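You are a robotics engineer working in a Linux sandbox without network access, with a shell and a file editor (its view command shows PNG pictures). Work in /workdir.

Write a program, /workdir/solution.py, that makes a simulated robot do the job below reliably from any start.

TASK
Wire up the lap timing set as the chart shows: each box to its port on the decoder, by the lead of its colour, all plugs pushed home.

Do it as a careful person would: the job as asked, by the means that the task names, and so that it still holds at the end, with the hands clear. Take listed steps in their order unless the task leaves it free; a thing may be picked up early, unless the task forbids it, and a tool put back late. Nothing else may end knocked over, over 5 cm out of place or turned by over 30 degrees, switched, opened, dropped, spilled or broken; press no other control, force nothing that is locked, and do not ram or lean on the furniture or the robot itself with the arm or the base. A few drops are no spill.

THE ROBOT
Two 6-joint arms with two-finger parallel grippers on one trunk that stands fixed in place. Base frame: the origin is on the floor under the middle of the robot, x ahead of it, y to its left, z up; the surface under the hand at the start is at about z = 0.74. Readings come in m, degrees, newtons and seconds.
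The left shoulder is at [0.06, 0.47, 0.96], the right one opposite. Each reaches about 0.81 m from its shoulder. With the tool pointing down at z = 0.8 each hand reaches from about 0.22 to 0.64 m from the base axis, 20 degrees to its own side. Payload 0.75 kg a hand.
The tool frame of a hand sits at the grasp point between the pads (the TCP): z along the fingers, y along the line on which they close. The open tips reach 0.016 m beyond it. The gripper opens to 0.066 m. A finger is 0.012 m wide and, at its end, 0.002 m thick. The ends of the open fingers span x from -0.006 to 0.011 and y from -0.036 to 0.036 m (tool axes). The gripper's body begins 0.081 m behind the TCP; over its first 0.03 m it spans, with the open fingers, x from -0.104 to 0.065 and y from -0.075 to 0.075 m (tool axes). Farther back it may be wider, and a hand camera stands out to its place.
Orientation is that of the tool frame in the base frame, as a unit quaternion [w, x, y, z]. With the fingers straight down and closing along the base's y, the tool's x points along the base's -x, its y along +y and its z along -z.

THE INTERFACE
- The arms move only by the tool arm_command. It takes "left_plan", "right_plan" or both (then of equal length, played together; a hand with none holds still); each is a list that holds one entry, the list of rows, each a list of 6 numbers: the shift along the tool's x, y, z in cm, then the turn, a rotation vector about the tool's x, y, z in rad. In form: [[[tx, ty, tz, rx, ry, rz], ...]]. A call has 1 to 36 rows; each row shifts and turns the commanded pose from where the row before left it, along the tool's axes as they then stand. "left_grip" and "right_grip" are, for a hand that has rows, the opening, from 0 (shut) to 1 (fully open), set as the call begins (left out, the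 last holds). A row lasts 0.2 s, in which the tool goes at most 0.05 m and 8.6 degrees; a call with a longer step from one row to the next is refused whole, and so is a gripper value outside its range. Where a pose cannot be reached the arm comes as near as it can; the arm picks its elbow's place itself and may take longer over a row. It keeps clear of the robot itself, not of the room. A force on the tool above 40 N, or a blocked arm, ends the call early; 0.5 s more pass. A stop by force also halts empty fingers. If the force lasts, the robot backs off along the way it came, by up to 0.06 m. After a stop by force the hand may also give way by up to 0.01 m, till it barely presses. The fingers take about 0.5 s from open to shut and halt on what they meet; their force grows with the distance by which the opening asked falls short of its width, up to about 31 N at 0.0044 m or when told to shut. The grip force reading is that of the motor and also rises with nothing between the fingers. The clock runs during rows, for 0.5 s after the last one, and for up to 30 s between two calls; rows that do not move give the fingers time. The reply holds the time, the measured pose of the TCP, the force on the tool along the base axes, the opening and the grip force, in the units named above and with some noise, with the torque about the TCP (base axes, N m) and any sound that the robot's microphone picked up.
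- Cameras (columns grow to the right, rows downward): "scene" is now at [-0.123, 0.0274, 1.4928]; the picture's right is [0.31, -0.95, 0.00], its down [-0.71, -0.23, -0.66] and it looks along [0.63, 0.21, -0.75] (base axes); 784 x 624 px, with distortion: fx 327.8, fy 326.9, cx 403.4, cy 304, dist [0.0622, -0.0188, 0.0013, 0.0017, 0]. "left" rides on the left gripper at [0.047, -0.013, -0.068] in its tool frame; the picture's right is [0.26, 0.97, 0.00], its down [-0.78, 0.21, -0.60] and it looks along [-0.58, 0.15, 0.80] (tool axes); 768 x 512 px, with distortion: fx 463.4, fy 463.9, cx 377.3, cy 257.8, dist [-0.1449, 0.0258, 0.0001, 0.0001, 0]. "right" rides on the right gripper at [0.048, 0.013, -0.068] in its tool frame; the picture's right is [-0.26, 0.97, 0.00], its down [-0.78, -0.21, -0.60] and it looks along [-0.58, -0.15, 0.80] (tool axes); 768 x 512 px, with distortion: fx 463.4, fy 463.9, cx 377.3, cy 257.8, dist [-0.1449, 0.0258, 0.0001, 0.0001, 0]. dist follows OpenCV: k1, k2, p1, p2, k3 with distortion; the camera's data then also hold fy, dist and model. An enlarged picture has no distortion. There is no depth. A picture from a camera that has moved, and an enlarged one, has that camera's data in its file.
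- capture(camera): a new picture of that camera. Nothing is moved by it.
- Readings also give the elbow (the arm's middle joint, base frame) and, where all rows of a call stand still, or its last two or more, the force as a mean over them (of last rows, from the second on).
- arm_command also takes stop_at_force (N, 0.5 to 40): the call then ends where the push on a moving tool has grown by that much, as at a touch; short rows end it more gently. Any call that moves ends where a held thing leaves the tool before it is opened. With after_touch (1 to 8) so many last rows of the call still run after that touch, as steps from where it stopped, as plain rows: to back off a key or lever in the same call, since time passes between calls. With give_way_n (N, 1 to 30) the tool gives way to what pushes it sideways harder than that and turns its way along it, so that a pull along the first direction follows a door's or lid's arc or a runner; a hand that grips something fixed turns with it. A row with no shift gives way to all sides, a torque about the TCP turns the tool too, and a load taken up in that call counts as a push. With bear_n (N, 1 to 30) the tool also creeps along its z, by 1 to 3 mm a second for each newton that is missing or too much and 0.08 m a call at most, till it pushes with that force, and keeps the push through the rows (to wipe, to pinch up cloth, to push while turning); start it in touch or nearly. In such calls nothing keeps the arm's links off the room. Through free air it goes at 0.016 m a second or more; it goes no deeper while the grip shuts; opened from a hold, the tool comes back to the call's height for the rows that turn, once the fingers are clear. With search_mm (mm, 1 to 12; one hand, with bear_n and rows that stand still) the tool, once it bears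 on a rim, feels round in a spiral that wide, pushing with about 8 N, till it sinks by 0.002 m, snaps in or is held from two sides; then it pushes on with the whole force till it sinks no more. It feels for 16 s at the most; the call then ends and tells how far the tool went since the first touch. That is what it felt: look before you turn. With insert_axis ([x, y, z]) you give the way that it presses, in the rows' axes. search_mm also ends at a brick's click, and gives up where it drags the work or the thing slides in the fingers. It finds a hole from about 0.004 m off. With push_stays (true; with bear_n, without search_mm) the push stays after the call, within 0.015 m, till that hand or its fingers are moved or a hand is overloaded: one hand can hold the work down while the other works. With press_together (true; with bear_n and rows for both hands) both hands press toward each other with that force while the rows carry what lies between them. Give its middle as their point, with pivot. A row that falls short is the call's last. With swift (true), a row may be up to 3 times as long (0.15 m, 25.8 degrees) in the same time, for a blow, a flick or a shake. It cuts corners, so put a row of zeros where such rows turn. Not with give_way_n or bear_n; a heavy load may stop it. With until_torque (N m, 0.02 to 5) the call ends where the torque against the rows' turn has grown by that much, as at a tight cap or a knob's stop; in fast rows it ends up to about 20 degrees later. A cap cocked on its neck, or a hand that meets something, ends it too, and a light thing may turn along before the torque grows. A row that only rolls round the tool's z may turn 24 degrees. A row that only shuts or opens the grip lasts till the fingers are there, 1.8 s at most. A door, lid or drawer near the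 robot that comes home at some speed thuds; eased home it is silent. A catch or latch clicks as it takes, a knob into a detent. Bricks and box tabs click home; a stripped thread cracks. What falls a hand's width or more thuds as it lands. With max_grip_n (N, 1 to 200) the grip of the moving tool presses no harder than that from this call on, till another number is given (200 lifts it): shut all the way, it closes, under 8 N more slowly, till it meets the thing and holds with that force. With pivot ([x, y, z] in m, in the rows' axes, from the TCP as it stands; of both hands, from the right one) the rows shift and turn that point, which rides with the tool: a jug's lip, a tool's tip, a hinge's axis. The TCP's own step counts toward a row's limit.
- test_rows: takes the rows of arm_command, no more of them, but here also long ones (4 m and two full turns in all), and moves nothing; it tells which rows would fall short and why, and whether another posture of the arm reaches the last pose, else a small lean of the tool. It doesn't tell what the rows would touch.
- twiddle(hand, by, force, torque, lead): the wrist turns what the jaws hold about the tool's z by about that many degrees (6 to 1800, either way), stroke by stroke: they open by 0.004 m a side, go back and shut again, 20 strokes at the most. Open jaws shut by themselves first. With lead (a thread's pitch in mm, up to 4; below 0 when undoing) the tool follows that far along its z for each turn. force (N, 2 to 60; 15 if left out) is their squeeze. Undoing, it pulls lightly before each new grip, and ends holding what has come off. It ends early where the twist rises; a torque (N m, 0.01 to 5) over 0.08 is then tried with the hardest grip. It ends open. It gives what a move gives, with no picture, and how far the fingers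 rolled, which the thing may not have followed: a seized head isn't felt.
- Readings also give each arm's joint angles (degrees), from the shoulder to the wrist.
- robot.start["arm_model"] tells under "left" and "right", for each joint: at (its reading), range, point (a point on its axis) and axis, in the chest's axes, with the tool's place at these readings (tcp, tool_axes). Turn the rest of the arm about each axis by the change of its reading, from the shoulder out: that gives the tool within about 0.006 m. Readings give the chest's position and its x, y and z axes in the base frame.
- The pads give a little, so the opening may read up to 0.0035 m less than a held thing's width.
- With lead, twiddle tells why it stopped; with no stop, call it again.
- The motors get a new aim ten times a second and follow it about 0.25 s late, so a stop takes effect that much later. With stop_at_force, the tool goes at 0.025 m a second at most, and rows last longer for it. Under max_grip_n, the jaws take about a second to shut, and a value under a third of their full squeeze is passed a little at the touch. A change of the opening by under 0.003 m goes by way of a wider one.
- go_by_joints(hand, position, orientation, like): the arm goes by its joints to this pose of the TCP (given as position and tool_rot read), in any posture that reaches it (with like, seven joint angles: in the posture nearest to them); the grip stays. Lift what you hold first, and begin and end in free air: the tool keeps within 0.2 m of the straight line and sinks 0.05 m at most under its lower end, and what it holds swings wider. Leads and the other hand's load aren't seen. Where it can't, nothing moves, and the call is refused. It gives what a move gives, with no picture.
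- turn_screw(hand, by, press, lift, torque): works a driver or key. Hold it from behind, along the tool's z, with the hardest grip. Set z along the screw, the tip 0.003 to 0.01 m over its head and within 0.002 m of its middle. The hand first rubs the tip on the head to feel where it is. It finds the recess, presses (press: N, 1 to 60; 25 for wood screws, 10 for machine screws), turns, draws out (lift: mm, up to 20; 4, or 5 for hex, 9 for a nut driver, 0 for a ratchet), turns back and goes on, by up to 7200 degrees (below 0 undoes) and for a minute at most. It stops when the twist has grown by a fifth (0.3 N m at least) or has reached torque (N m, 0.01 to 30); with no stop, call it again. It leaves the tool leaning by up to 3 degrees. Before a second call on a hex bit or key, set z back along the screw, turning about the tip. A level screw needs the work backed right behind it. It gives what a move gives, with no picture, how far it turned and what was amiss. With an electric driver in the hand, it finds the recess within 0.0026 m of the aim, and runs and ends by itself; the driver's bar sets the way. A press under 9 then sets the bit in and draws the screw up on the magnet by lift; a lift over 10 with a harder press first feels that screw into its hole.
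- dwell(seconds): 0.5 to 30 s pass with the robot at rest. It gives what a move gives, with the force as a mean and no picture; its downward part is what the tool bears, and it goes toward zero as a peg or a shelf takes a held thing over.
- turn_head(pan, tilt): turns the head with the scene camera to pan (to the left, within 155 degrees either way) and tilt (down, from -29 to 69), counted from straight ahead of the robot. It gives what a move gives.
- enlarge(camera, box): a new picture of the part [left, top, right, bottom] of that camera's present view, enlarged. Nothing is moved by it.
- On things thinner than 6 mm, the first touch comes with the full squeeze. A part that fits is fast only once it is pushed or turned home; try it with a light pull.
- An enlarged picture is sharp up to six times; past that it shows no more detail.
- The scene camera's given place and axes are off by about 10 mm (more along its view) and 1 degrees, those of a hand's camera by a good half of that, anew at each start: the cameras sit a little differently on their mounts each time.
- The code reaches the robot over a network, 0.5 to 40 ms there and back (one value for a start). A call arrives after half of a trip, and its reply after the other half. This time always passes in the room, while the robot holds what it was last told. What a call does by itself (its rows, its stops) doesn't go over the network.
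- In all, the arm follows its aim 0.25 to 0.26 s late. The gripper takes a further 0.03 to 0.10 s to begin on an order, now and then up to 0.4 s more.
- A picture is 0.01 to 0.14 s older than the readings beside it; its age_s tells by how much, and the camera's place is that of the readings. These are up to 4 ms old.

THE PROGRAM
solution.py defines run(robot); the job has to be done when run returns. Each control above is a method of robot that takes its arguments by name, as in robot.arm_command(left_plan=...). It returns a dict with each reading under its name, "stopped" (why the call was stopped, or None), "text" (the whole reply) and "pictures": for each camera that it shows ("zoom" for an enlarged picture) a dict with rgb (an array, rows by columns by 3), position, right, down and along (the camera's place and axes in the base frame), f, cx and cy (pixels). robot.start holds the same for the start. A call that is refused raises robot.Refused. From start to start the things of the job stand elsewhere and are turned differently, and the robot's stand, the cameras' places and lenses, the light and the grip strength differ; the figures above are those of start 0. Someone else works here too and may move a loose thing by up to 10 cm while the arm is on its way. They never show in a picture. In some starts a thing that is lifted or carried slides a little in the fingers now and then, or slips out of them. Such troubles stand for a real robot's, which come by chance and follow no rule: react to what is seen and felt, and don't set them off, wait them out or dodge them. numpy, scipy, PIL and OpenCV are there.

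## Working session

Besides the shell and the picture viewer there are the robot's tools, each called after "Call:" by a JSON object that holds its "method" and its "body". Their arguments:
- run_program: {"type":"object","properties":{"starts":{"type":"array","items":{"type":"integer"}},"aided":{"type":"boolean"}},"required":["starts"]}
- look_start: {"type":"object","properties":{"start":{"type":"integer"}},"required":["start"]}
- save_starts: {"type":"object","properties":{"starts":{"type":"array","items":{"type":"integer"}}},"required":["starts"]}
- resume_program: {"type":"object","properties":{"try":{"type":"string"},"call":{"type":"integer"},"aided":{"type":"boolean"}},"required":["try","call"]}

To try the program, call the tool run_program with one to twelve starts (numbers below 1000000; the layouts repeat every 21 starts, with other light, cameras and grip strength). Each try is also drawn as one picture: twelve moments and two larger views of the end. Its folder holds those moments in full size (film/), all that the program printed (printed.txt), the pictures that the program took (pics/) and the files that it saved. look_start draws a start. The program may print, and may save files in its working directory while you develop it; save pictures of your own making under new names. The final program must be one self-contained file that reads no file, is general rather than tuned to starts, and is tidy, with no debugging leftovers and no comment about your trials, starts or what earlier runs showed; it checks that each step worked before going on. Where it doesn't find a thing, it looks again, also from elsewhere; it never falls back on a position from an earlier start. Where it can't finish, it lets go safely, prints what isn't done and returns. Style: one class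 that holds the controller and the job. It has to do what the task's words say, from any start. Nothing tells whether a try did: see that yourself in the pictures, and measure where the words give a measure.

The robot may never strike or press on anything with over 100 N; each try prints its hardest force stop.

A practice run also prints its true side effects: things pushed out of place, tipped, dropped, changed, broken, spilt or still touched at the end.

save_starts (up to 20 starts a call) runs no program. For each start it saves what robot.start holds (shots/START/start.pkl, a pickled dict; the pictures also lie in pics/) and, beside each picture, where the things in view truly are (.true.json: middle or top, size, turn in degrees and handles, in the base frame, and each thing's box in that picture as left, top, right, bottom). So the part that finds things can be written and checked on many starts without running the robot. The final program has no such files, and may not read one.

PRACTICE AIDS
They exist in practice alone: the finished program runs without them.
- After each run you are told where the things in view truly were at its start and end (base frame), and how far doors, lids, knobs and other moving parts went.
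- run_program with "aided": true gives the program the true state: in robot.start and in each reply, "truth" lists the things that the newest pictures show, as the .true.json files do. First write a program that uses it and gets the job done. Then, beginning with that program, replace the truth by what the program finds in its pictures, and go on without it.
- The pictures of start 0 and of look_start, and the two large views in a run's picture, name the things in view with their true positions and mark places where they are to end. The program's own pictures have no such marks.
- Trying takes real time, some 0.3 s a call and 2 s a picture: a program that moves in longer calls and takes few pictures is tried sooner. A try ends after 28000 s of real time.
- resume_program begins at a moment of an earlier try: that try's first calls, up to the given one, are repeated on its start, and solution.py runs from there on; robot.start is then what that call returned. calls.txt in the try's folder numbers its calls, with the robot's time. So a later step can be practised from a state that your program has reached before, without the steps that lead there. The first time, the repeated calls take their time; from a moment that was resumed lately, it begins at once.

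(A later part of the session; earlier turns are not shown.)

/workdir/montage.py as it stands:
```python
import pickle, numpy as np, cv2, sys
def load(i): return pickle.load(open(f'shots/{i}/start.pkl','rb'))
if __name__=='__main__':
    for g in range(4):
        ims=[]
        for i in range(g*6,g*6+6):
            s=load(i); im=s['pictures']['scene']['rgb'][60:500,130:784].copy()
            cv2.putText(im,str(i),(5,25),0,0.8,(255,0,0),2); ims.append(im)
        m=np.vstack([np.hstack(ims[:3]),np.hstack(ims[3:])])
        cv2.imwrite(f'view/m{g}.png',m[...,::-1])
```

View /workdir/view/m0.png

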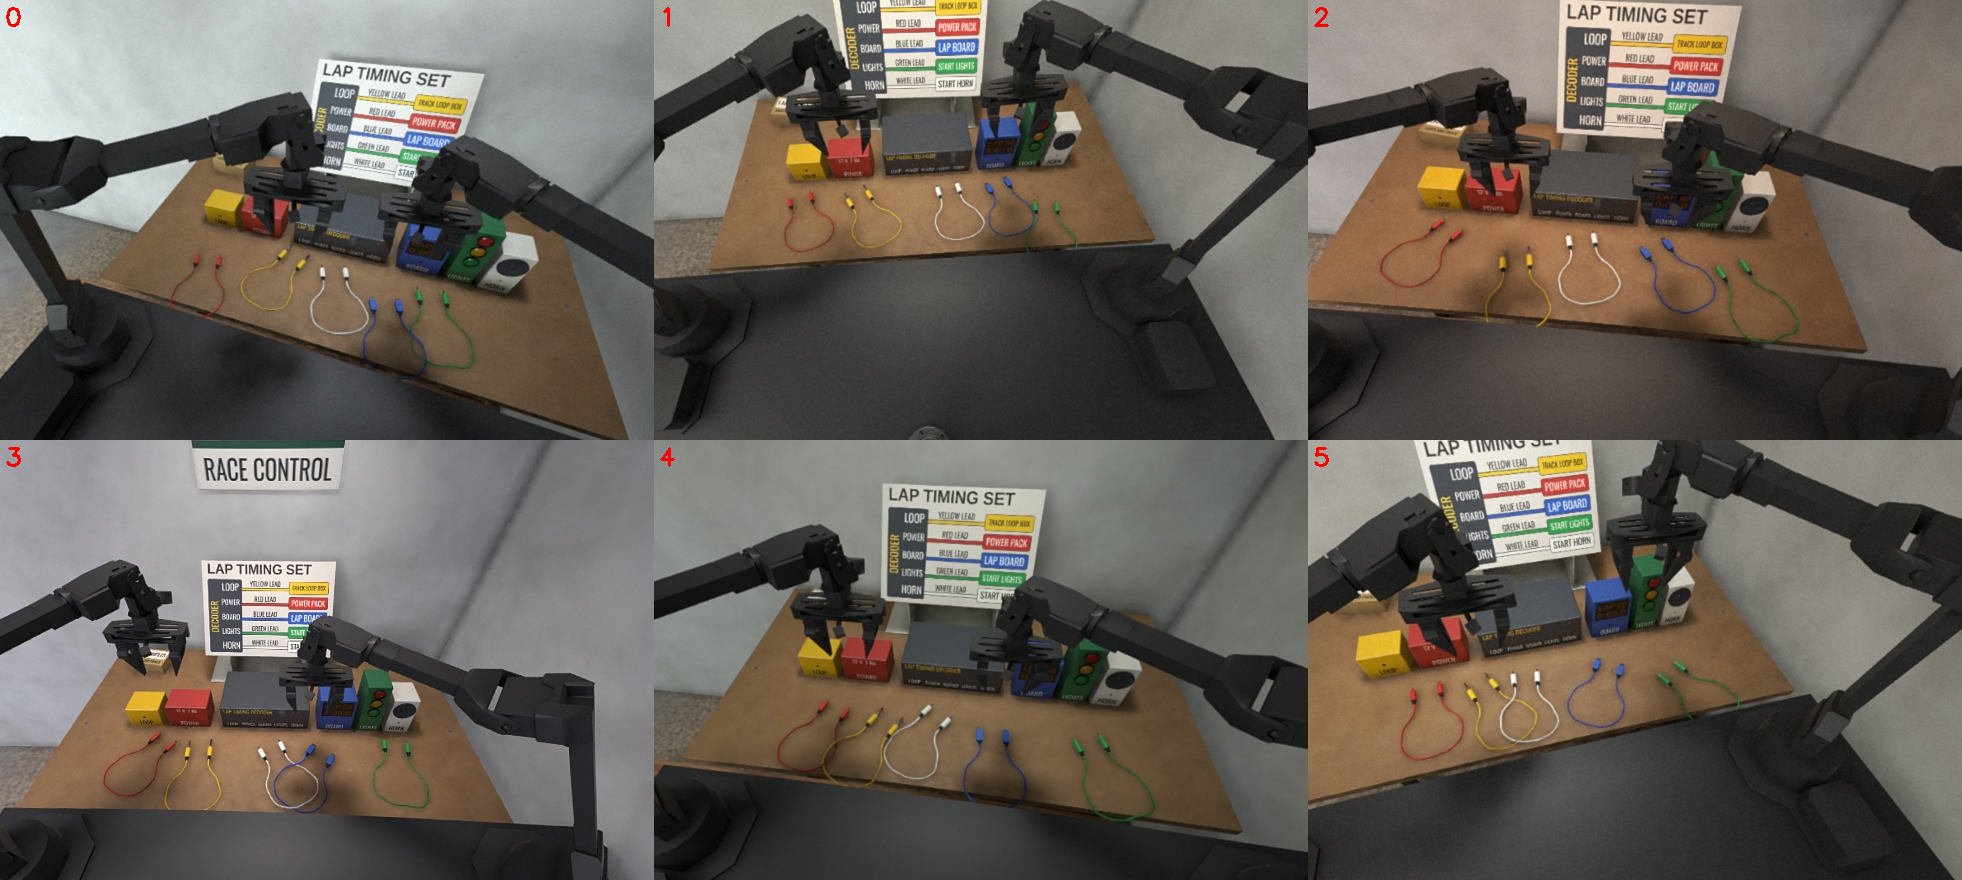

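View /workdir/view/m1.png

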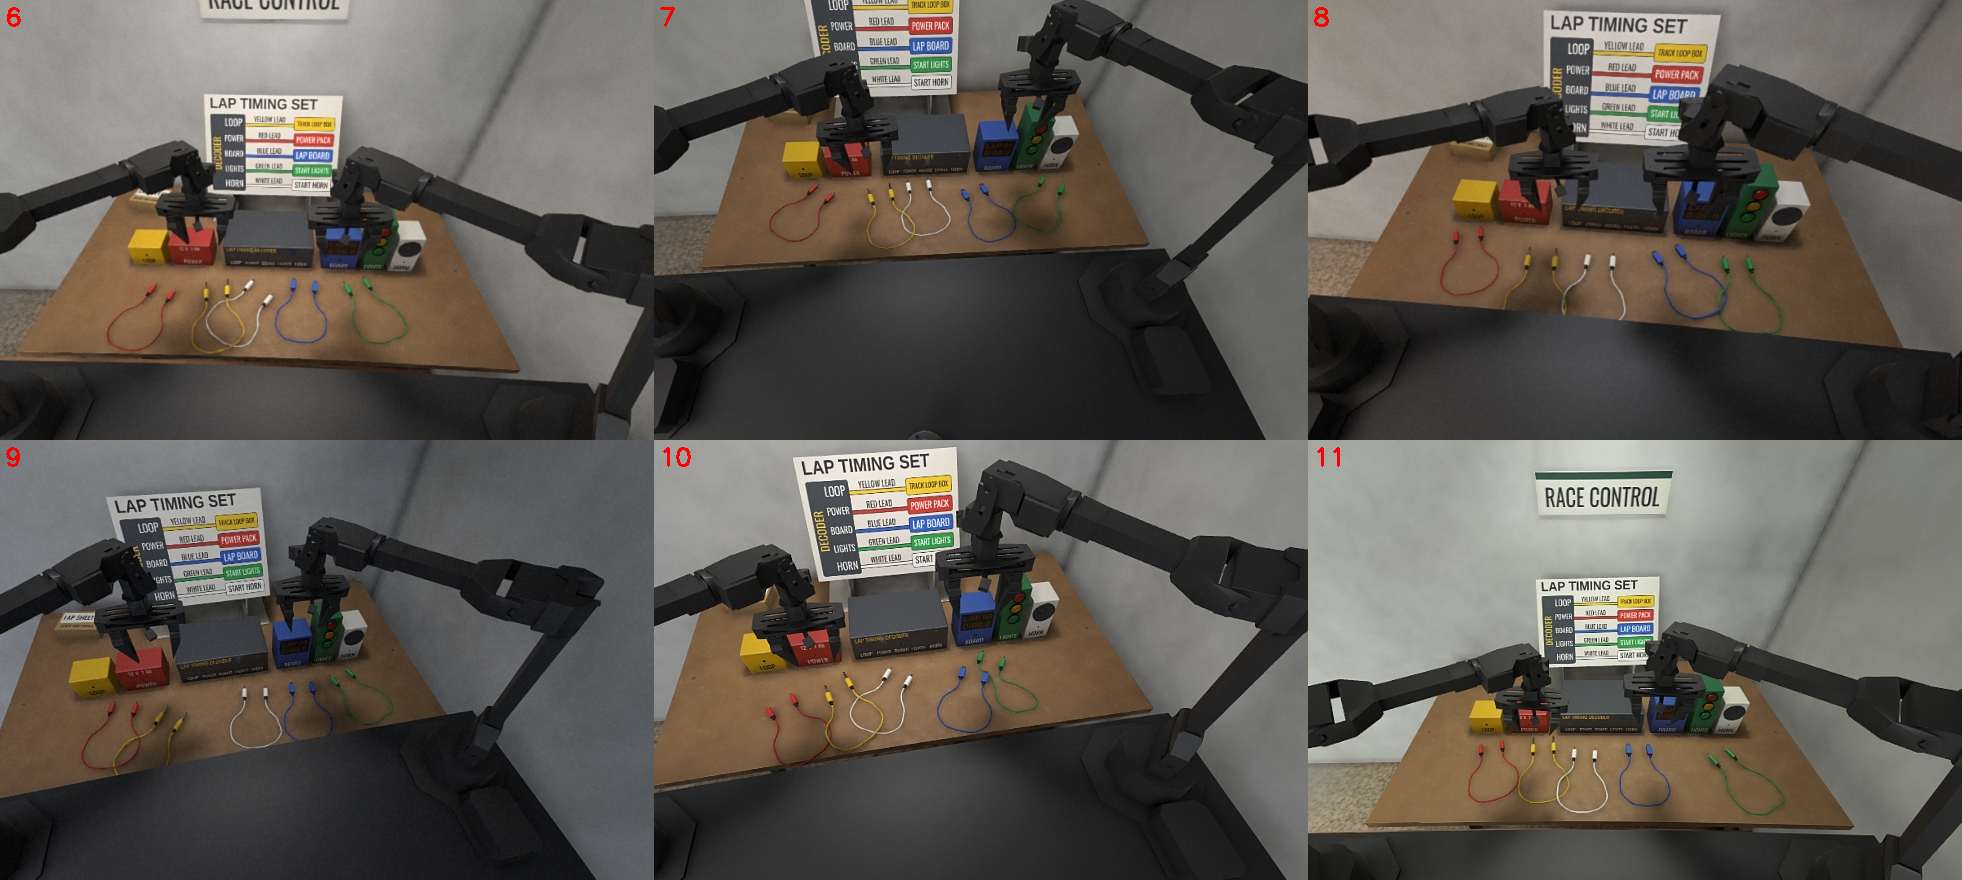

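View /workdir/view/m2.png

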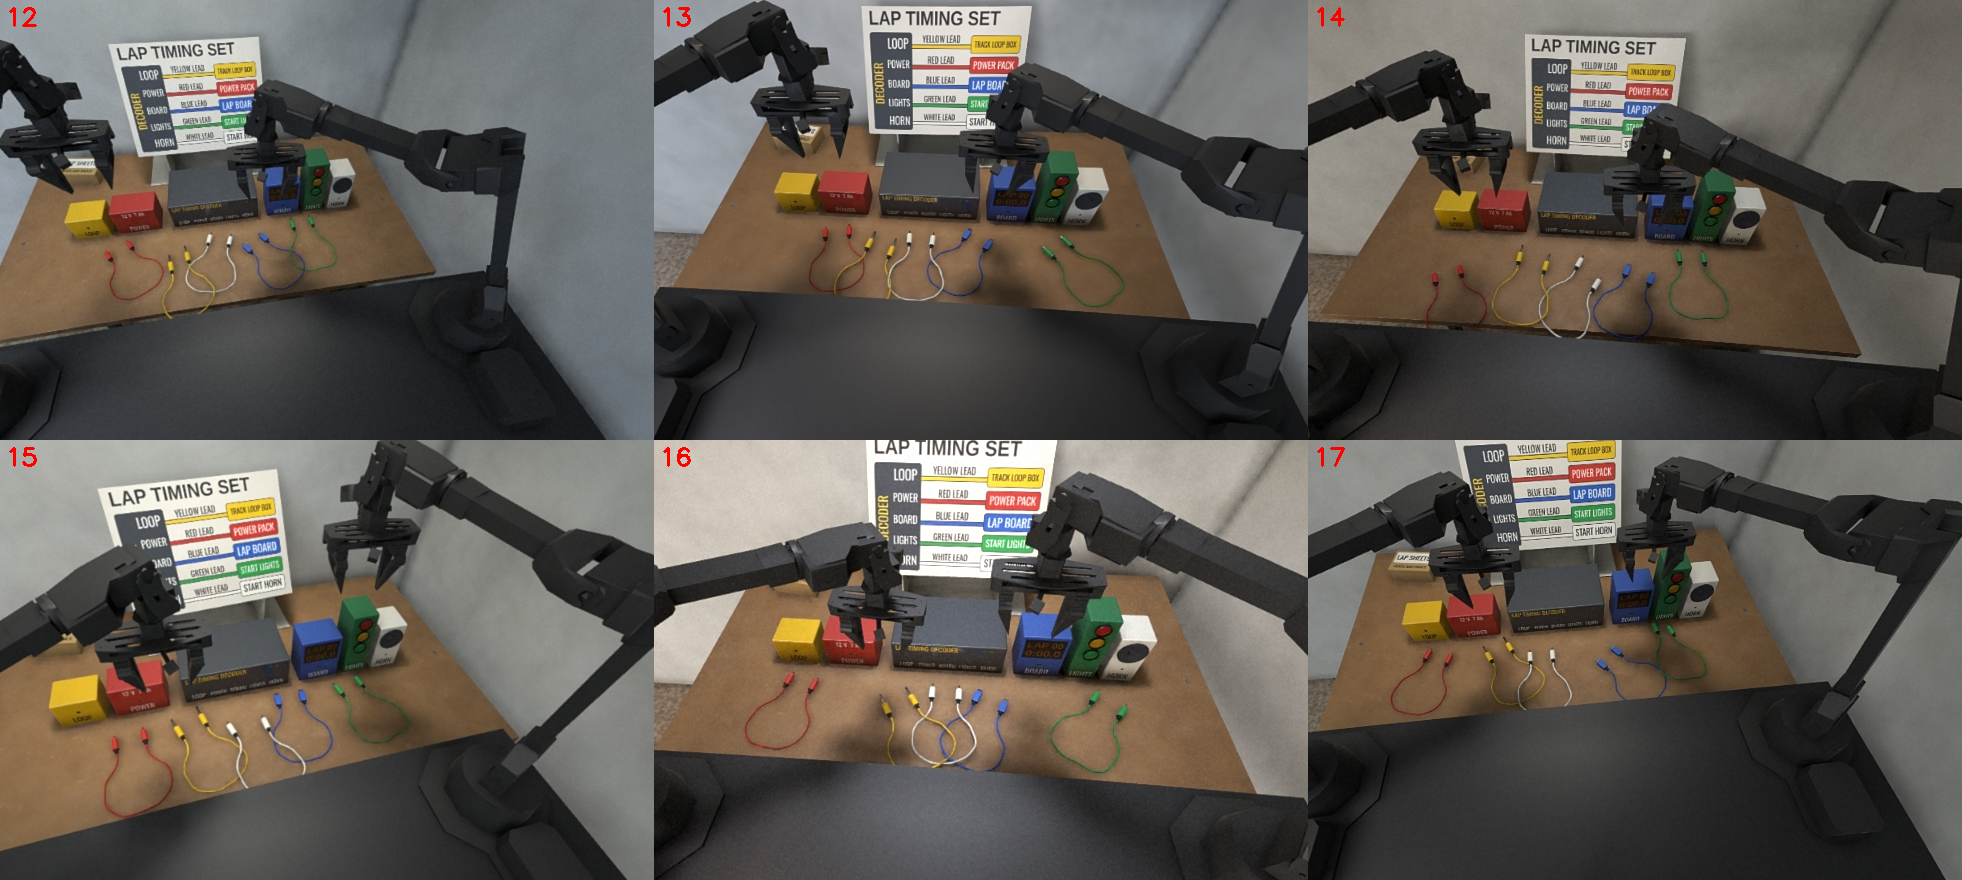

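View /workdir/view/m3.png

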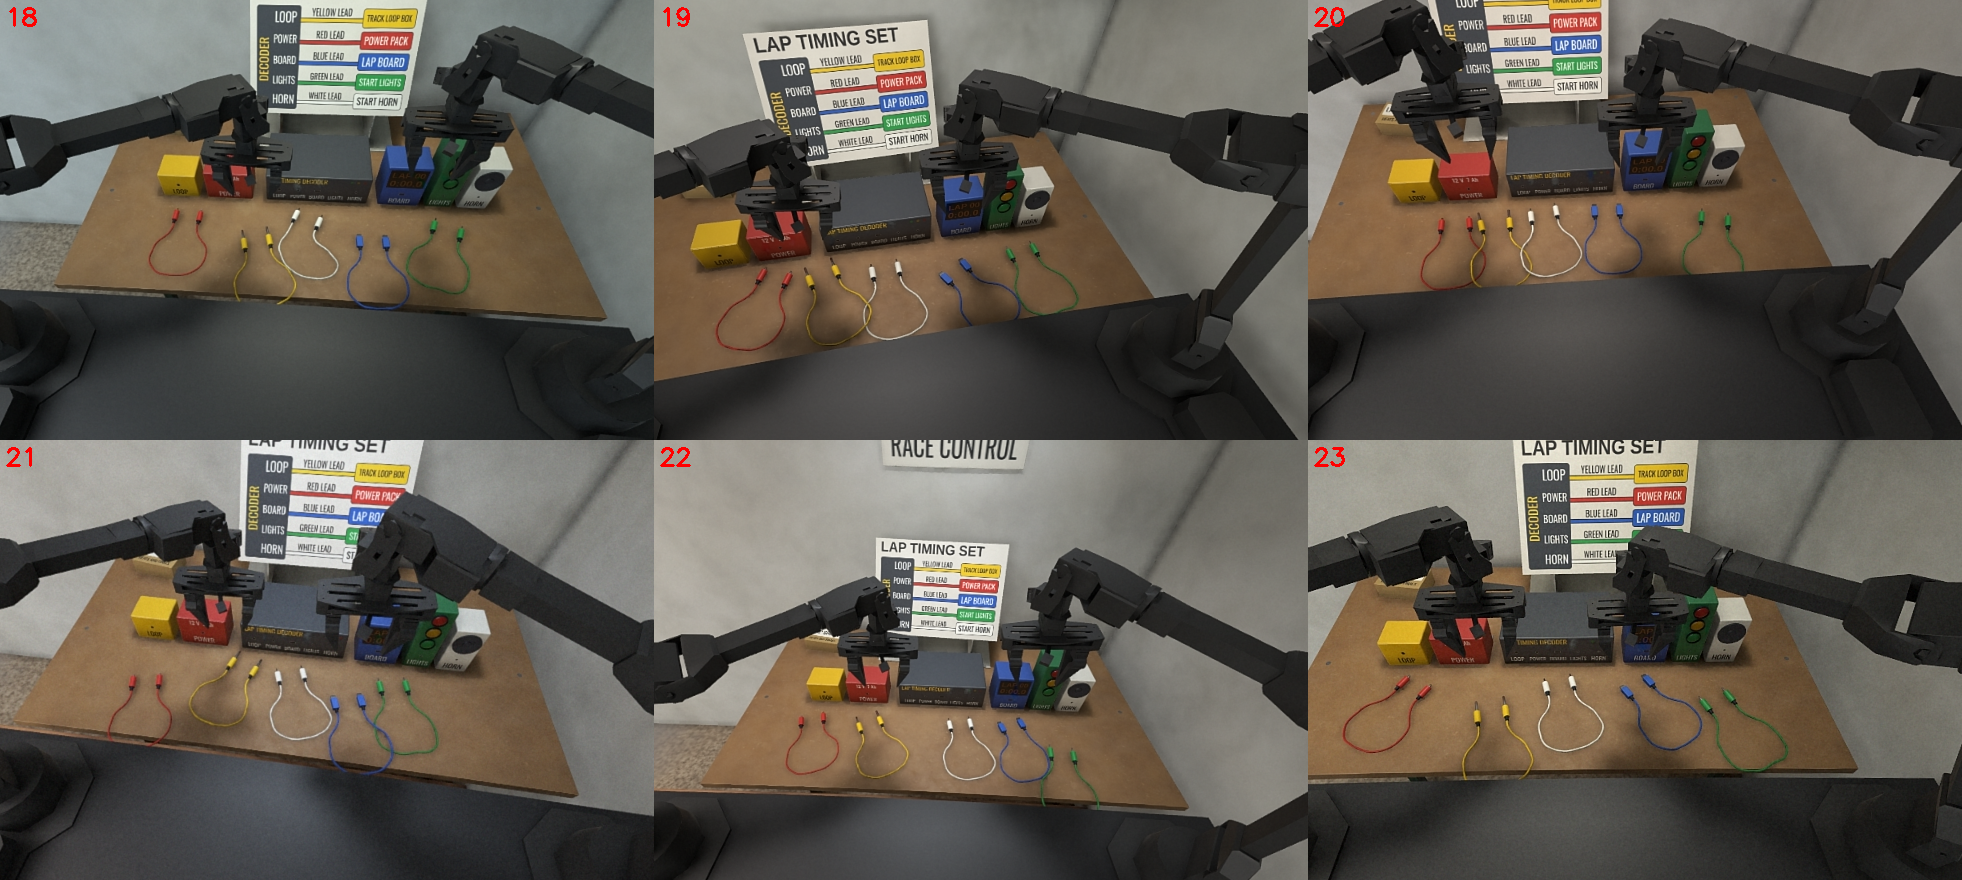

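```bash
cd /workdir
cat > geo.py <<'E'
import numpy as np, cv2
from scipy.spatial.transform import Rotation as Rot
def K(p): return np.array([[p['f'],0,p['cx']],[0,p.get('fy',p['f']),p['cy']],[0,0,1.]])
def D(p): return np.array(p.get('dist',[0,0,0,0,0]),float)
def Rc(p): return np.array([p['right'],p['down'],p['along']],float).T
def ray(p,uv):
    n=cv2.undistortPointsIter(np.array(uv,float).reshape(-1,1,2),K(p),D(p),None,None,(3,50,1e-9)).reshape(-1,2)
    d=np.c_[n,np.ones(len(n))]@Rc(p).T
    return d/np.linalg.norm(d,axis=1,keepdims=True)
def onz(p,uv,z):
    d=ray(p,uv); o=np.array(p['position']); return o+d*((z-o[2])/d[:,2])[:,None]
def proj(p,X):
    X=(np.array(X,float).reshape(-1,3)-p['position'])@Rc(p)
    return cv2.projectPoints(X,np.zeros(3),np.zeros(3),K(p),D(p))[0].reshape(-1,2)
E
python3 - <<'E'
from geo import *; from montage import load
np.set_printoptions(precision=3,suppress=True)
s=load(0)
print(onz(s['pictures']['left'],[[360,283],[165,237],[393,291]],0.74))
print(onz(s['pictures']['right'],[[417,220],[385,227],[282,240],[265,248]],0.74))
for i in range(0,24,3):
    s=load(i); print(i,{c:(s['pictures'][c]['f'],s['pictures'][c]['cx'],s['pictures'][c]['cy'],s['pictures'][c]['dist'],s['pictures'][c]['rgb'].shape) for c in ['left','right','scene']})
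    for h in ['left','right']:
        q=s[h+'_tool_rot']; R=Rot.from_quat(q,scalar_first=True).as_matrix(); p=s['pictures'][h]
        print('   ',R.T@(p['position']-s[h+'_position']),(R.T@Rc(p)).T.ravel())
E
cat > solution.py <<'E'
import numpy as np, pickle, time
from scipy.spatial.transform import Rotation as Rot
np.set_printoptions(precision=4,suppress=True,linewidth=200)
def frame(yaw,tilt):
    y,a=np.radians([yaw,tilt])
    z=np.array([np.sin(a)*np.cos(y),np.sin(a)*np.sin(y),-np.cos(a)]); yy=np.array([-np.sin(y),np.cos(y),0])
    return np.c_[np.cross(yy,z),yy,z]
class J:
    def __init__(s,r):
        s.r=r; s.last=r.start; s.cmd={h:s.pose(h) for h in('left','right')}; s.n=0
    def pose(s,h):
        return np.array(s.last[h+'_position']),Rot.from_quat(s.last[h+'_tool_rot'],scalar_first=True).as_matrix()
    def move(s,h,p,R,step=0.03,still=2,**kw):
        p0,R0=s.cmd[h]; p=np.array(p,float); rv=Rot.from_matrix(R0.T@R).as_rotvec()
        n=int(max(1,np.ceil(np.linalg.norm(p-p0)/step),np.ceil(np.linalg.norm(rv)/0.12)))
        rows=[]
        for i in range(n):
            Ri=R0@Rot.from_rotvec(rv*i/n).as_matrix()
            rows.append([*(Ri.T@(p-p0)/n*100),*(rv/n)])
        rows+=[[0]*6]*still
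        t=time.time()
        s.last=s.r.arm_command(**{h+'_plan':[[[float(v) for v in r] for r in rows]]},**kw); s.cmd[h]=(p,R)
        pm,Rm=s.pose(h)
        print(h,'to',p,'err mm',(pm-p)*1000,'deg',np.degrees(Rot.from_matrix(Rm@R.T).as_rotvec()),'F',s.last[h+'_wrist_force'],s.last['stopped'],list(s.last['pictures']),s.last['time_s'],round(time.time()-t,2),s.last[h+'_joint angles'])
    def keep(s,rep,name):
        pickle.dump(rep,open(f'{s.n:02d}_{name}.pkl','wb')); s.n+=1
    def cap(s,c):
        t=time.time(); rep=s.r.capture(camera=c); print('cap',list(rep),time.time()-t); s.keep(rep,c); return rep
    def zoom(s,c,box):
        t=time.time(); rep=s.r.enlarge(camera=c,box=box); print('zoom',{k:(v if k!='rgb' else v.shape) for k,v in rep['pictures']['zoom'].items()},time.time()-t); s.keep(rep,c+'_zoom'); return rep
def run(robot):
    j=J(robot)
    j.move('left',*j.cmd['left']); print(j.last['text'])
    j.move('left',*j.cmd['left']); j.move('left',*j.cmd['left'])
    j.move('left',[0.3,0.42,1.0],frame(0,20)); j.move('right',[0.3,-0.42,1.0],frame(0,20))
    print(robot.turn_head(pan=0,tilt=48)['text'])
    j.cap('scene'); j.zoom('scene',[250,180,550,400]); j.zoom('scene',[340,240,470,340])
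    for h,y in(('left',0.31),('left',0.21),('left',0.06)):
        j.move(h,[0.47,y,0.80],frame(0,30)); j.cap(h); j.zoom(h,[250,120,520,300])
    j.move('left',[0.44,0.3,0.85],frame(0,20))
    for h,y in(('right',-0.02),('right',-0.14),('right',-0.22),('right',-0.30)):
        j.move(h,[0.47,y,0.80],frame(0,30)); j.cap(h); j.zoom(h,[250,120,520,300])
    j.cap('scene')
    j.move('right',[0.385,-0.10,0.80],frame(0,0)); j.cap('right'); j.zoom('right',[200,80,560,320])
    j.move('right',[0.40,-0.10,0.80],frame(0,0),right_grip=0.2); j.cap('right')
    j.zoom('scene',[350,250,650,450])
E
```

```text
[[ 0.552  0.18   0.74 ]
 [ 0.542 -0.045  0.74 ]
 [ 0.555  0.221  0.74 ]]
[[ 0.513 -0.101  0.74 ]
 [ 0.513 -0.13   0.74 ]
 [ 0.503 -0.226  0.74 ]
 [ 0.508 -0.245  0.74 ]]
0 {'left': (463.4, 377.3, 257.8, array([-0.145,  0.026,  0.   ,  0.   ,  0.   ]), (512, 768, 3)), 'right': (463.4, 377.3, 257.8, array([-0.145,  0.026,  0.   ,  0.   ,  0.   ]), (512, 768, 3)), 'scene': (327.8, 403.4, 304.0, array([ 0.062, -0.019,  0.001,  0.002,  0.   ]), (624, 784, 3))}
    [ 0.047 -0.013 -0.068] [ 0.256  0.967 -0.001 -0.776  0.205 -0.596 -0.576  0.153  0.803]
    [ 0.048  0.012 -0.068] [-0.257  0.966  0.001 -0.777 -0.206 -0.595 -0.575 -0.153  0.804]
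3 {'left': (463.4, 377.3, 257.8, array([-0.145,  0.026,  0.   ,  0.   ,  0.   ]), (512, 768, 3)), 'right': (463.4, 377.3, 257.8, array([-0.145,  0.026,  0.   ,  0.   ,  0.   ]), (512, 768, 3)), 'scene': (300.3, 403.4, 304.0, array([ 0.062, -0.019,  0.001,  0.002,  0.   ]), (624, 784, 3))}
    [ 0.048 -0.013 -0.068] [ 0.257  0.966 -0.001 -0.775  0.206 -0.597 -0.577  0.154  0.802]
    [ 0.048  0.013 -0.068] [-0.255  0.967  0.002 -0.777 -0.204 -0.596 -0.576 -0.153  0.803]
6 {'left': (463.4, 377.3, 257.8, array([-0.145,  0.026,  0.   ,  0.   ,  0.   ]), (512, 768, 3)), 'right': (463.4, 377.3, 257.8, array([-0.145,  0.026,  0.   ,  0.   ,  0.   ]), (512, 768, 3)), 'scene': (315.9, 403.4, 304.0, array([ 0.062, -0.019,  0.001,  0.002,  0.   ]), (624, 784, 3))}
    [ 0.048 -0.013 -0.068] [ 0.256  0.967  0.    -0.777  0.206 -0.596 -0.576  0.152  0.803]
    [ 0.048  0.013 -0.068] [-0.257  0.966  0.001 -0.777 -0.206 -0.594 -0.574 -0.153  0.804]
9 {'left': (463.4, 377.3, 257.8, array([-0.145,  0.026,  0.   ,  0.   ,  0.   ]), (512, 768, 3)), 'right': (463.4, 377.3, 257.8, array([-0.145,  0.026,  0.   ,  0.   ,  0.   ]), (512, 768, 3)), 'scene': (304.3, 403.4, 304.0, array([ 0.062, -0.019,  0.001,  0.002,  0.   ]), (624, 784, 3))}
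    [ 0.046 -0.014 -0.067] [ 0.256  0.967  0.    -0.776  0.206 -0.596 -0.577  0.153  0.803]
    [ 0.048  0.012 -0.068] [-0.257  0.967  0.002 -0.776 -0.205 -0.597 -0.577 -0.155  0.802]
12 {'left': (463.4, 377.3, 257.8, array([-0.145,  0.026,  0.   ,  0.   ,  0.   ]), (512, 768, 3)), 'right': (463.4, 377.3, 257.8, array([-0.145,  0.026,  0.   ,  0.   ,  0.   ]), (512, 768, 3)), 'scene': (297.7, 403.4, 304.0, array([ 0.062, -0.019,  0.001,  0.002,  0.   ]), (624, 784, 3))}
    [ 0.047 -0.013 -0.068] [ 0.257  0.966  0.003 -0.775  0.208 -0.597 -0.578  0.151  0.802]
    [ 0.047  0.012 -0.068] [-0.256  0.967  0.002 -0.777 -0.204 -0.595 -0.575 -0.154  0.803]
15 {'left': (463.4, 377.3, 257.8, array([-0.145,  0.026,  0.   ,  0.   ,  0.   ]), (512, 768, 3)), 'right': (463.4, 377.3, 257.8, array([-0.145,  0.026,  0.   ,  0.   ,  0.   ]), (512, 768, 3)), 'scene': (369.8, 403.4, 304.0, array([ 0.062, -0.019,  0.001,  0.002,  0.   ]), (624, 784, 3))}
    [ 0.046 -0.013 -0.065] [ 0.255  0.967 -0.001 -0.776  0.204 -0.597 -0.577  0.154  0.802]
    [ 0.048  0.013 -0.068] [-0.257  0.966 -0.002 -0.774 -0.207 -0.598 -0.578 -0.153  0.801]
18 {'left': (463.4, 377.3, 257.8, array([-0.145,  0.026,  0.   ,  0.   ,  0.   ]), (512, 768, 3)), 'right': (463.4, 377.3, 257.8, array([-0.145,  0.026,  0.   ,  0.   ,  0.   ]), (512, 768, 3)), 'scene': (362.6, 403.4, 304.0, array([ 0.062, -0.019,  0.001,  0.002,  0.   ]), (624, 784, 3))}
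    [ 0.047 -0.012 -0.067] [ 0.257  0.967  0.    -0.774  0.206 -0.599 -0.579  0.154  0.801]
    [ 0.047  0.012 -0.068] [-0.256  0.967 -0.    -0.775 -0.206 -0.598 -0.578 -0.153  0.802]
21 {'left': (463.4, 377.3, 257.8, array([-0.145,  0.026,  0.   ,  0.   ,  0.   ]), (512, 768, 3)), 'right': (463.4, 377.3, 257.8, array([-0.145,  0.026,  0.   ,  0.   ,  0.   ]), (512, 768, 3)), 'scene': (367.7, 403.4, 304.0, array([ 0.062, -0.019,  0.001,  0.002,  0.   ]), (624, 784, 3))}
    [ 0.047 -0.013 -0.068] [ 0.255  0.967 -0.    -0.776  0.205 -0.597 -0.577  0.153  0.802]
    [ 0.047  0.012 -0.068] [-0.256  0.967 -0.    -0.775 -0.206 -0.598 -0.578 -0.153  0.802]
```

Call:
{"method": "run_program", "body": {"starts": [0], "aided": true}}

```text
start 0: the program ran to its end; ended at 33 s after 38 calls; force stops 0; side effects: none; picture: runs/003_start0/film.png
truly, at the start (base frame, m): yellow lead middle [0.354, 0.204, 0.743]; yellow plug middle [0.48, 0.197, 0.747], turned -108.0 degrees; yellow plug middle [0.46, 0.136, 0.747], turned -108.0 degrees; red lead middle [0.273, 0.373, 0.742]; red plug middle [0.376, 0.428, 0.747], turned -78.0 degrees; red plug middle [0.389, 0.366, 0.747], turned -78.0 degrees; blue lead middle [0.282, -0.127, 0.743]; blue plug middle [0.383, -0.069, 0.746], turned -76.0 degrees; blue plug middle [0.399, -0.131, 0.746], turned -77.0 degrees; green lead middle [0.342, -0.228, 0.743]; green plug middle [0.449, -0.177, 0.747], turned -79.0 degrees; green plug middle [0.46, -0.239, 0.747], turned -80.0 degrees; white lead middle [0.344, 0.011, 0.743]; white plug middle [0.444, 0.075, 0.747], turned -73.0 degrees; white plug middle [0.462, 0.014, 0.747], turned -73.0 degrees
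truly, at the end (base frame, m): yellow lead middle [0.354, 0.204, 0.743]; yellow plug middle [0.48, 0.197, 0.747], turned -108.0 degrees; yellow plug middle [0.46, 0.136, 0.747], turned -108.0 degrees; red lead middle [0.273, 0.373, 0.742]; red plug middle [0.376, 0.428, 0.747], turned -78.0 degrees; red plug middle [0.389, 0.366, 0.747], turned -78.0 degrees; blue lead middle [0.282, -0.127, 0.743]; blue plug middle [0.383, -0.069, 0.746], turned -76.0 degrees; blue plug middle [0.399, -0.131, 0.746], turned -77.0 degrees; green lead middle [0.342, -0.228, 0.743]; green plug middle [0.449, -0.177, 0.747], turned -79.0 degrees; green plug middle [0.46, -0.239, 0.747], turned -80.0 degrees; white lead middle [0.344, 0.011, 0.743]; white plug middle [0.444, 0.075, 0.747], turned -73.0 degrees; white plug middle [0.462, 0.014, 0.747], turned -73.0 degrees; wiring chart middle [0.831, 0.016, 0.933], turned -89.0 degrees
7]
cap ['stopped', 'text', 'taken', 'truth', 'pictures'] 1.079664945602417
zoom {'position': array([ 0.3925, -0.1291,  0.8259]), 'right': array([0.2276, 0.968 , 0.1055]), 'down': array([ 0.3897, -0.1898,  0.9012]), 'along': array([ 0.8924, -0.164 , -0.4205]), 'f': 1284.2, 'cx': 361.5, 'cy': 392.7, 'age_s': 0.106, 'rgb': (512, 768, 3)} 0.743189811706543
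right to [ 0.47 -0.22  0.8 ] err mm [-1.2 -0.2 -7.9] deg [-0.6644  1.1489 -0.178 ] F [11.6, 9.8, -6.9] None [] 28.1 1.09 [38.9, 29.9, 0.0, 108.2, -45.3, 26.1, 77.4]
cap ['stopped', 'text', 'taken', 'truth', 'pictures'] 1.0749132633209229
zoom {'position': array([ 0.3942, -0.2076,  0.8287]), 'right': array([0.2281, 0.9671, 0.1123]), 'down': array([ 0.3903, -0.1965,  0.8995]), 'along': array([ 0.892 , -0.1613, -0.4223]), 'f': 1284.2, 'cx': 361.5, 'cy': 392.7, 'age_s': 0.095, 'rgb': (512, 768, 3)} 0.7323460578918457
right to [ 0.47 -0.3   0.8 ] err mm [-2.3  0.  -7.6] deg [-0.2135  1.0379 -0.5319] F [11.4, 7.6, -8.3] None [] 29.6 2.35 [28.8, 24.3, 0.0, 119.4, -53.1, 17.3, 77.9]
cap ['stopped', 'text', 'taken', 'truth', 'pictures'] 1.576000452041626
zoom {'position': array([ 0.3935, -0.287 ,  0.8288]), 'right': array([0.2322, 0.9651, 0.1215]), 'down': array([ 0.3893, -0.2067,  0.8977]), 'along': array([ 0.8914, -0.1612, -0.4237]), 'f': 1284.2, 'cx': 361.5, 'cy': 392.7, 'age_s': 0.083, 'rgb': (512, 768, 3)} 0.8307464122772217
cap ['stopped', 'text', 'taken', 'truth', 'pictures'] 1.0581743717193604
right to [ 0.385 -0.1    0.8  ] err mm [-1.3 -1.5  3.9] deg [ 0.2292 -0.1146 -0.2292] F [-10.0, -12.2, 3.4] None [] 32.2 1.95 [48.6, 38.3, 0.0, 82.7, 0.1, 58.7, 48.7]
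cap ['stopped', 'text', 'taken', 'truth', 'pictures'] 1.1903481483459473
zoom {'position': array([ 0.3362, -0.0898,  0.8723]), 'right': array([0.2597, 0.9657, 0.0046]), 'down': array([ 0.7747, -0.2112,  0.5961]), 'along': array([ 0.5765, -0.1512, -0.8029]), 'f': 944.4, 'cx': 377.9, 'cy': 380.5, 'age_s': 0.104, 'rgb': (512, 768, 3)} 0.8436872959136963
right to [ 0.4 -0.1  0.8] err mm [-2.8 -0.2  3.8] deg [ 0.3438  0.1146 -0.3438] F [-13.6, -13.9, 2.2] None [] 33.4 0.85 [47.5, 40.1, 0.0, 79.4, 0.4, 60.4, 47.6]
cap ['stopped', 'text', 'taken', 'truth', 'pictures'] 1.051619529724121
zoom {'position': array([-0.118 , -0.0001,  1.4937]), 'right': array([-0.0004, -1.    ,  0.    ]), 'down': array([-0.7424,  0.0003, -0.67  ]), 'along': array([ 0.67  , -0.0002, -0.7424]), 'f': 879.3, 'cx': 143.0, 'cy': 193.7, 'age_s': 0.103, 'rgb': (630, 784, 3)} 1.143270492553711
```

```bash
cd /workdir; ls runs/003_start0 runs/003_start0/pics | head -90 | tr '\n' ' '; echo; grep -v '^cap\|^zoom' runs/003_start0/printed.txt | cut -c1-260; head -5 runs/003_start0/calls.txt | cut -c1-200
```

```text
runs/003_start0: 00_scene.pkl 01_scene_zoom.pkl 02_scene_zoom.pkl 03_left.pkl 04_left_zoom.pkl 05_left.pkl 06_left_zoom.pkl 07_left.pkl 08_left_zoom.pkl 09_right.pkl 10_right_zoom.pkl 11_right.pkl 12_right_zoom.pkl 13_right.pkl 14_right_zoom.pkl 15_right.pkl 16_right_zoom.pkl 17_scene.pkl 18_right.pkl 19_right_zoom.pkl 20_right.pkl 21_scene_zoom.pkl calls.txt film film.png pics printed.txt solution.py  runs/003_start0/pics: 000_left.json 000_left.png 000_right.json 000_right.png 000_scene.json 000_scene.png 008_scene.json 008_scene.png 009_zoom.json 009_zoom.png 010_zoom.json 010_zoom.png 012_left.json 012_left.png 013_zoom.json 013_zoom.png 015_left.json 015_left.png 016_zoom.json 016_zoom.png 019_left.json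 019_left.png 020_zoom.json 020_zoom.png 024_right.json 024_right.png 025_zoom.json 025_zoom.png 027_right.json 027_right.png 028_zoom.json 028_zoom.png 030_right.json 030_right.png 031_zoom.json 031_zoom.png 034_right.json 034_right.png 035_zoom.json 035_zoom.png 036_scene.json 036_scene.png 038_right.json 038_right.png 039_zoom.json 039_zoom.png 041_right.json 041_right.png 042_zoom.json 042_zoom.png 
left to [0.263  0.1223 1.0881] err mm [-0.2 -0.1 -0.1] deg [-0.1145  0.1147  0.0008] F [-0.1, 0.1, -1.4] None [] 1.2 0.85 [59.7, 9.3, 0.0, 72.7, 0.2, 98.6, 59.6]
time_s: 1.2
left_position: [0.2628, 0.1222, 1.088]
left_tool_rot: [-0.004, 0.001, 1.0, 0.003]
left_wrist_force: [-0.1, 0.1, -1.4]
left_mean force: [-0.87, 0.16, -0.09]
left_wrist_torque: [-0.07, -0.16, 0.07]
left_finger_gap: 0.066
left_gripper_force: 0.0
left_joint angles: [59.7, 9.3, 0.0, 72.7, 0.2, 98.6, 59.6]
left_elbow: [0.114, 0.3771, 1.2462]
right_position: [0.3424, -0.0883, 1.0237]
right_tool_rot: [-0.004, -0.002, 1.0, -0.004]
right_wrist_force: [1.7, 3.3, 2.6]
right_mean force: [1.74, 3.21, 1.65]
right_wrist_torque: [-0.22, 0.04, -0.04]
right_finger_gap: 0.066
right_gripper_force: 0.1
right_joint angles: [53.4, 24.3, 0.0, 62.9, 0.1, 93.5, 53.2]
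right_elbow: [0.166, -0.3269, 1.2089]
left joints allow a turn about the tool's z of: [230.0, -110.0]
chest position: [0.0001, -0.0001, 0.9601]
chest axes: [[1.0, 0.0, 0.0], [0.0, 1.0, 0.0], [0.0, 0.0, 1.0]]
head pan, tilt: [18.1, 48.5]
left to [0.263  0.1223 1.0881] err mm [-0.2 -0.1 -0.1] deg [-0.1145  0.1147  0.0008] F [-0.6, 0.9, -0.5] None [] 2.3 0.7 [59.7, 9.3, 0.0, 72.7, 0.2, 98.6, 59.6]
left to [0.263  0.1223 1.0881] err mm [-0.2  0.  -0.1] deg [-0.1145  0.1147  0.0008] F [-0.2, 0.6, -0.2] None [] 3.4 0.78 [59.7, 9.4, 0.0, 72.7, 0.2, 98.6, 59.6]
left to [0.3  0.42 1.  ] err mm [ 3.4  1.9 -1.4] deg [-0.6969  0.661  -0.0065] F [11.6, -0.7, 5.5] None [] 6.5 1.96 [14.6, -32.5, 0.0, 133.6, -4.8, 60.1, 16.3]
right to [ 0.3  -0.42  1.  ] err mm [-0.8  0.2  0.5] deg [ 0.7371  0.4157 -0.2193] F [10.3, 4.3, 4.8] None [] 9.8 3.02 [15.6, -33.6, 0.0, 134.0, -5.3, 60.6, 17.8]
time_s: 11.0
left_position: [0.3027, 0.4218, 0.9977]
left_tool_rot: [0.168, -0.001, 0.986, -0.006]
left_wrist_force: [8.7, -1.7, 2.9]
left_wrist_torque: [0.01, 0.33, 0.01]
left_finger_gap: 0.066
left_gripper_force: 0.0
left_joint angles: [14.6, -32.6, 0.0, 133.8, -4.8, 60.0, 16.3]
left_elbow: [-0.048, 0.498, 1.2451]
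right_position: [0.299, -0.4199, 1.0002]
right_tool_rot: [0.17, 0.003, 0.985, 0.006]
right_wrist_force: [9.3, 5.3, 4.2]
right_wrist_torque: [-0.18, 0.35, -0.04]
right_finger_gap: 0.066
right_gripper_force: 0.0
right_joint angles: [15.6, -33.6, 0.0, 134.1, -5.3, 60.6, 17.8]
right_elbow: [-0.0518, -0.501, 1.2431]
chest position: [0.0001, -0.0001, 0.9601]
chest axes: [[1.0, 0.0, 0.0], [0.0, 1.0, 0.0], [0.0, 0.0, 1.0]]
head pan, tilt: [0.0, 47.9]
left to [0.47 0.31 0.8 ] err mm [-2.5 -1.9  0.6] deg [-0.672   0.4545  0.2944] F [-9.5, 5.0, 5.0] None [] 14.0 1.73 [27.4, 22.3, 0.0, 121.0, -52.9, 16.0, 76.6]
left to [0.47 0.21 0.8 ] err mm [-0.3 -1.6  4.4] deg [-0.8641  0.2036  0.1245] F [-10.0, 9.3, 3.7] None [] 15.8 1.05 [39.8, 28.8, 0.0, 107.3, -43.9, 26.4, 77.0]
left to [0.47 0.06 0.8 ] err mm [-0.4  0.   4.1] deg [-0.6427  0.2036  0.1838] F [-11.0, 17.2, 2.7] None [] 17.7 1.26 [52.8, 45.1, 0.0, 75.4, -33.4, 45.2, 73.9]
left to [0.44 0.3  0.85] err mm [-1.2 -2.8 -8.6] deg [-0.0398  1.2448  0.2256] F [12.2, -8.1, -5.7] None [] 20.5 1.71 [28.9, 15.5, 0.0, 117.0, -17.2, 32.1, 42.4]
right to [ 0.47 -0.02  0.8 ] err mm [ 1.4 -0.9  4.3] deg [ 0.2293 -0.0178 -0.413 ] F [-12.8, -20.4, 3.7] None [] 24.6 2.63 [55.3, 51.8, 0.0, 62.1, -31.2, 52.4, 72.1]
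right to [ 0.47 -0.14  0.8 ] err mm [ -3.1  -1.8 -10.7] deg [-1.0261  1.0379 -0.1563] F [10.3, 13.9, -7.1] None [] 26.6 1.25 [46.9, 37.3, 0.0, 94.0, -39.3, 35.3, 76.7]
right to [ 0.47 -0.22  0.8 ] err mm [-1.2 -0.2 -7.9] deg [-0.6644  1.1489 -0.178 ] F [11.6, 9.8, -6.9] None [] 28.1 1.09 [38.9, 29.9, 0.0, 108.2, -45.3, 26.1, 77.4]
right to [ 0.47 -0.3   0.8 ] err mm [-2.3  0.  -7.6] deg [-0.2135  1.0379 -0.5319] F [11.4, 7.6, -8.3] None [] 29.6 2.35 [28.8, 24.3, 0.0, 119.4, -53.1, 17.3, 77.9]
right to [ 0.385 -0.1    0.8  ] err mm [-1.3 -1.5  3.9] deg [ 0.2292 -0.1146 -0.2292] F [-10.0, -12.2, 3.4] None [] 32.2 1.95 [48.6, 38.3, 0.0, 82.7, 0.1, 58.7, 48.7]
right to [ 0.4 -0.1  0.8] err mm [-2.8 -0.2  3.8] deg [ 0.3438  0.1146 -0.3438] F [-13.6, -13.9, 2.2] None [] 33.4 0.85 [47.5, 40.1, 0.0, 79.4, 0.4, 60.4, 47.6]
1 1.2 s arm_command
2 2.3 s arm_command
3 3.4 s arm_command
4 6.5 s arm_command
5 9.8 s arm_command
```

```bash
cd /workdir; cat > mont.py <<'E'
import sys,cv2,numpy as np
def mont(files,out,cols=2,w=768,rot=False):
    ims=[]
    for f in files:
        im=cv2.imread(f) if isinstance(f,str) else f
        if rot: im=im[::-1,::-1]
        im=cv2.resize(im,(w,int(round(w*im.shape[0]/im.shape[1]))),interpolation=cv2.INTER_AREA).copy()
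        if isinstance(f,str): cv2.putText(im,f.split('/')[-1][:-4],(4,16),0,0.5,(255,0,255),1)
        ims.append(im)
    H=max(i.shape[0] for i in ims)
    ims=[np.pad(i,((0,H-i.shape[0]),(0,0),(0,0))) for i in ims]
    while len(ims)%cols: ims.append(ims[0]*0)
    cv2.imwrite(out,np.vstack([np.hstack(ims[i:i+cols]) for i in range(0,len(ims),cols)]))
if __name__=='__main__':
    mont(sys.argv[4:],'view/'+sys.argv[1]+'.png',int(sys.argv[2]),int(sys.argv[3]))
E
P=runs/003_start0/pics; python3 mont.py a 2 784 $P/008_scene.png $P/009_zoom.png $P/010_zoom.png $P/042_zoom.png; python3 mont.py b 2 768 $P/012_left.png $P/013_zoom.png $P/019_left.png $P/020_zoom.png $P/024_right.png $P/025_zoom.png
```

```text
(no output)
```

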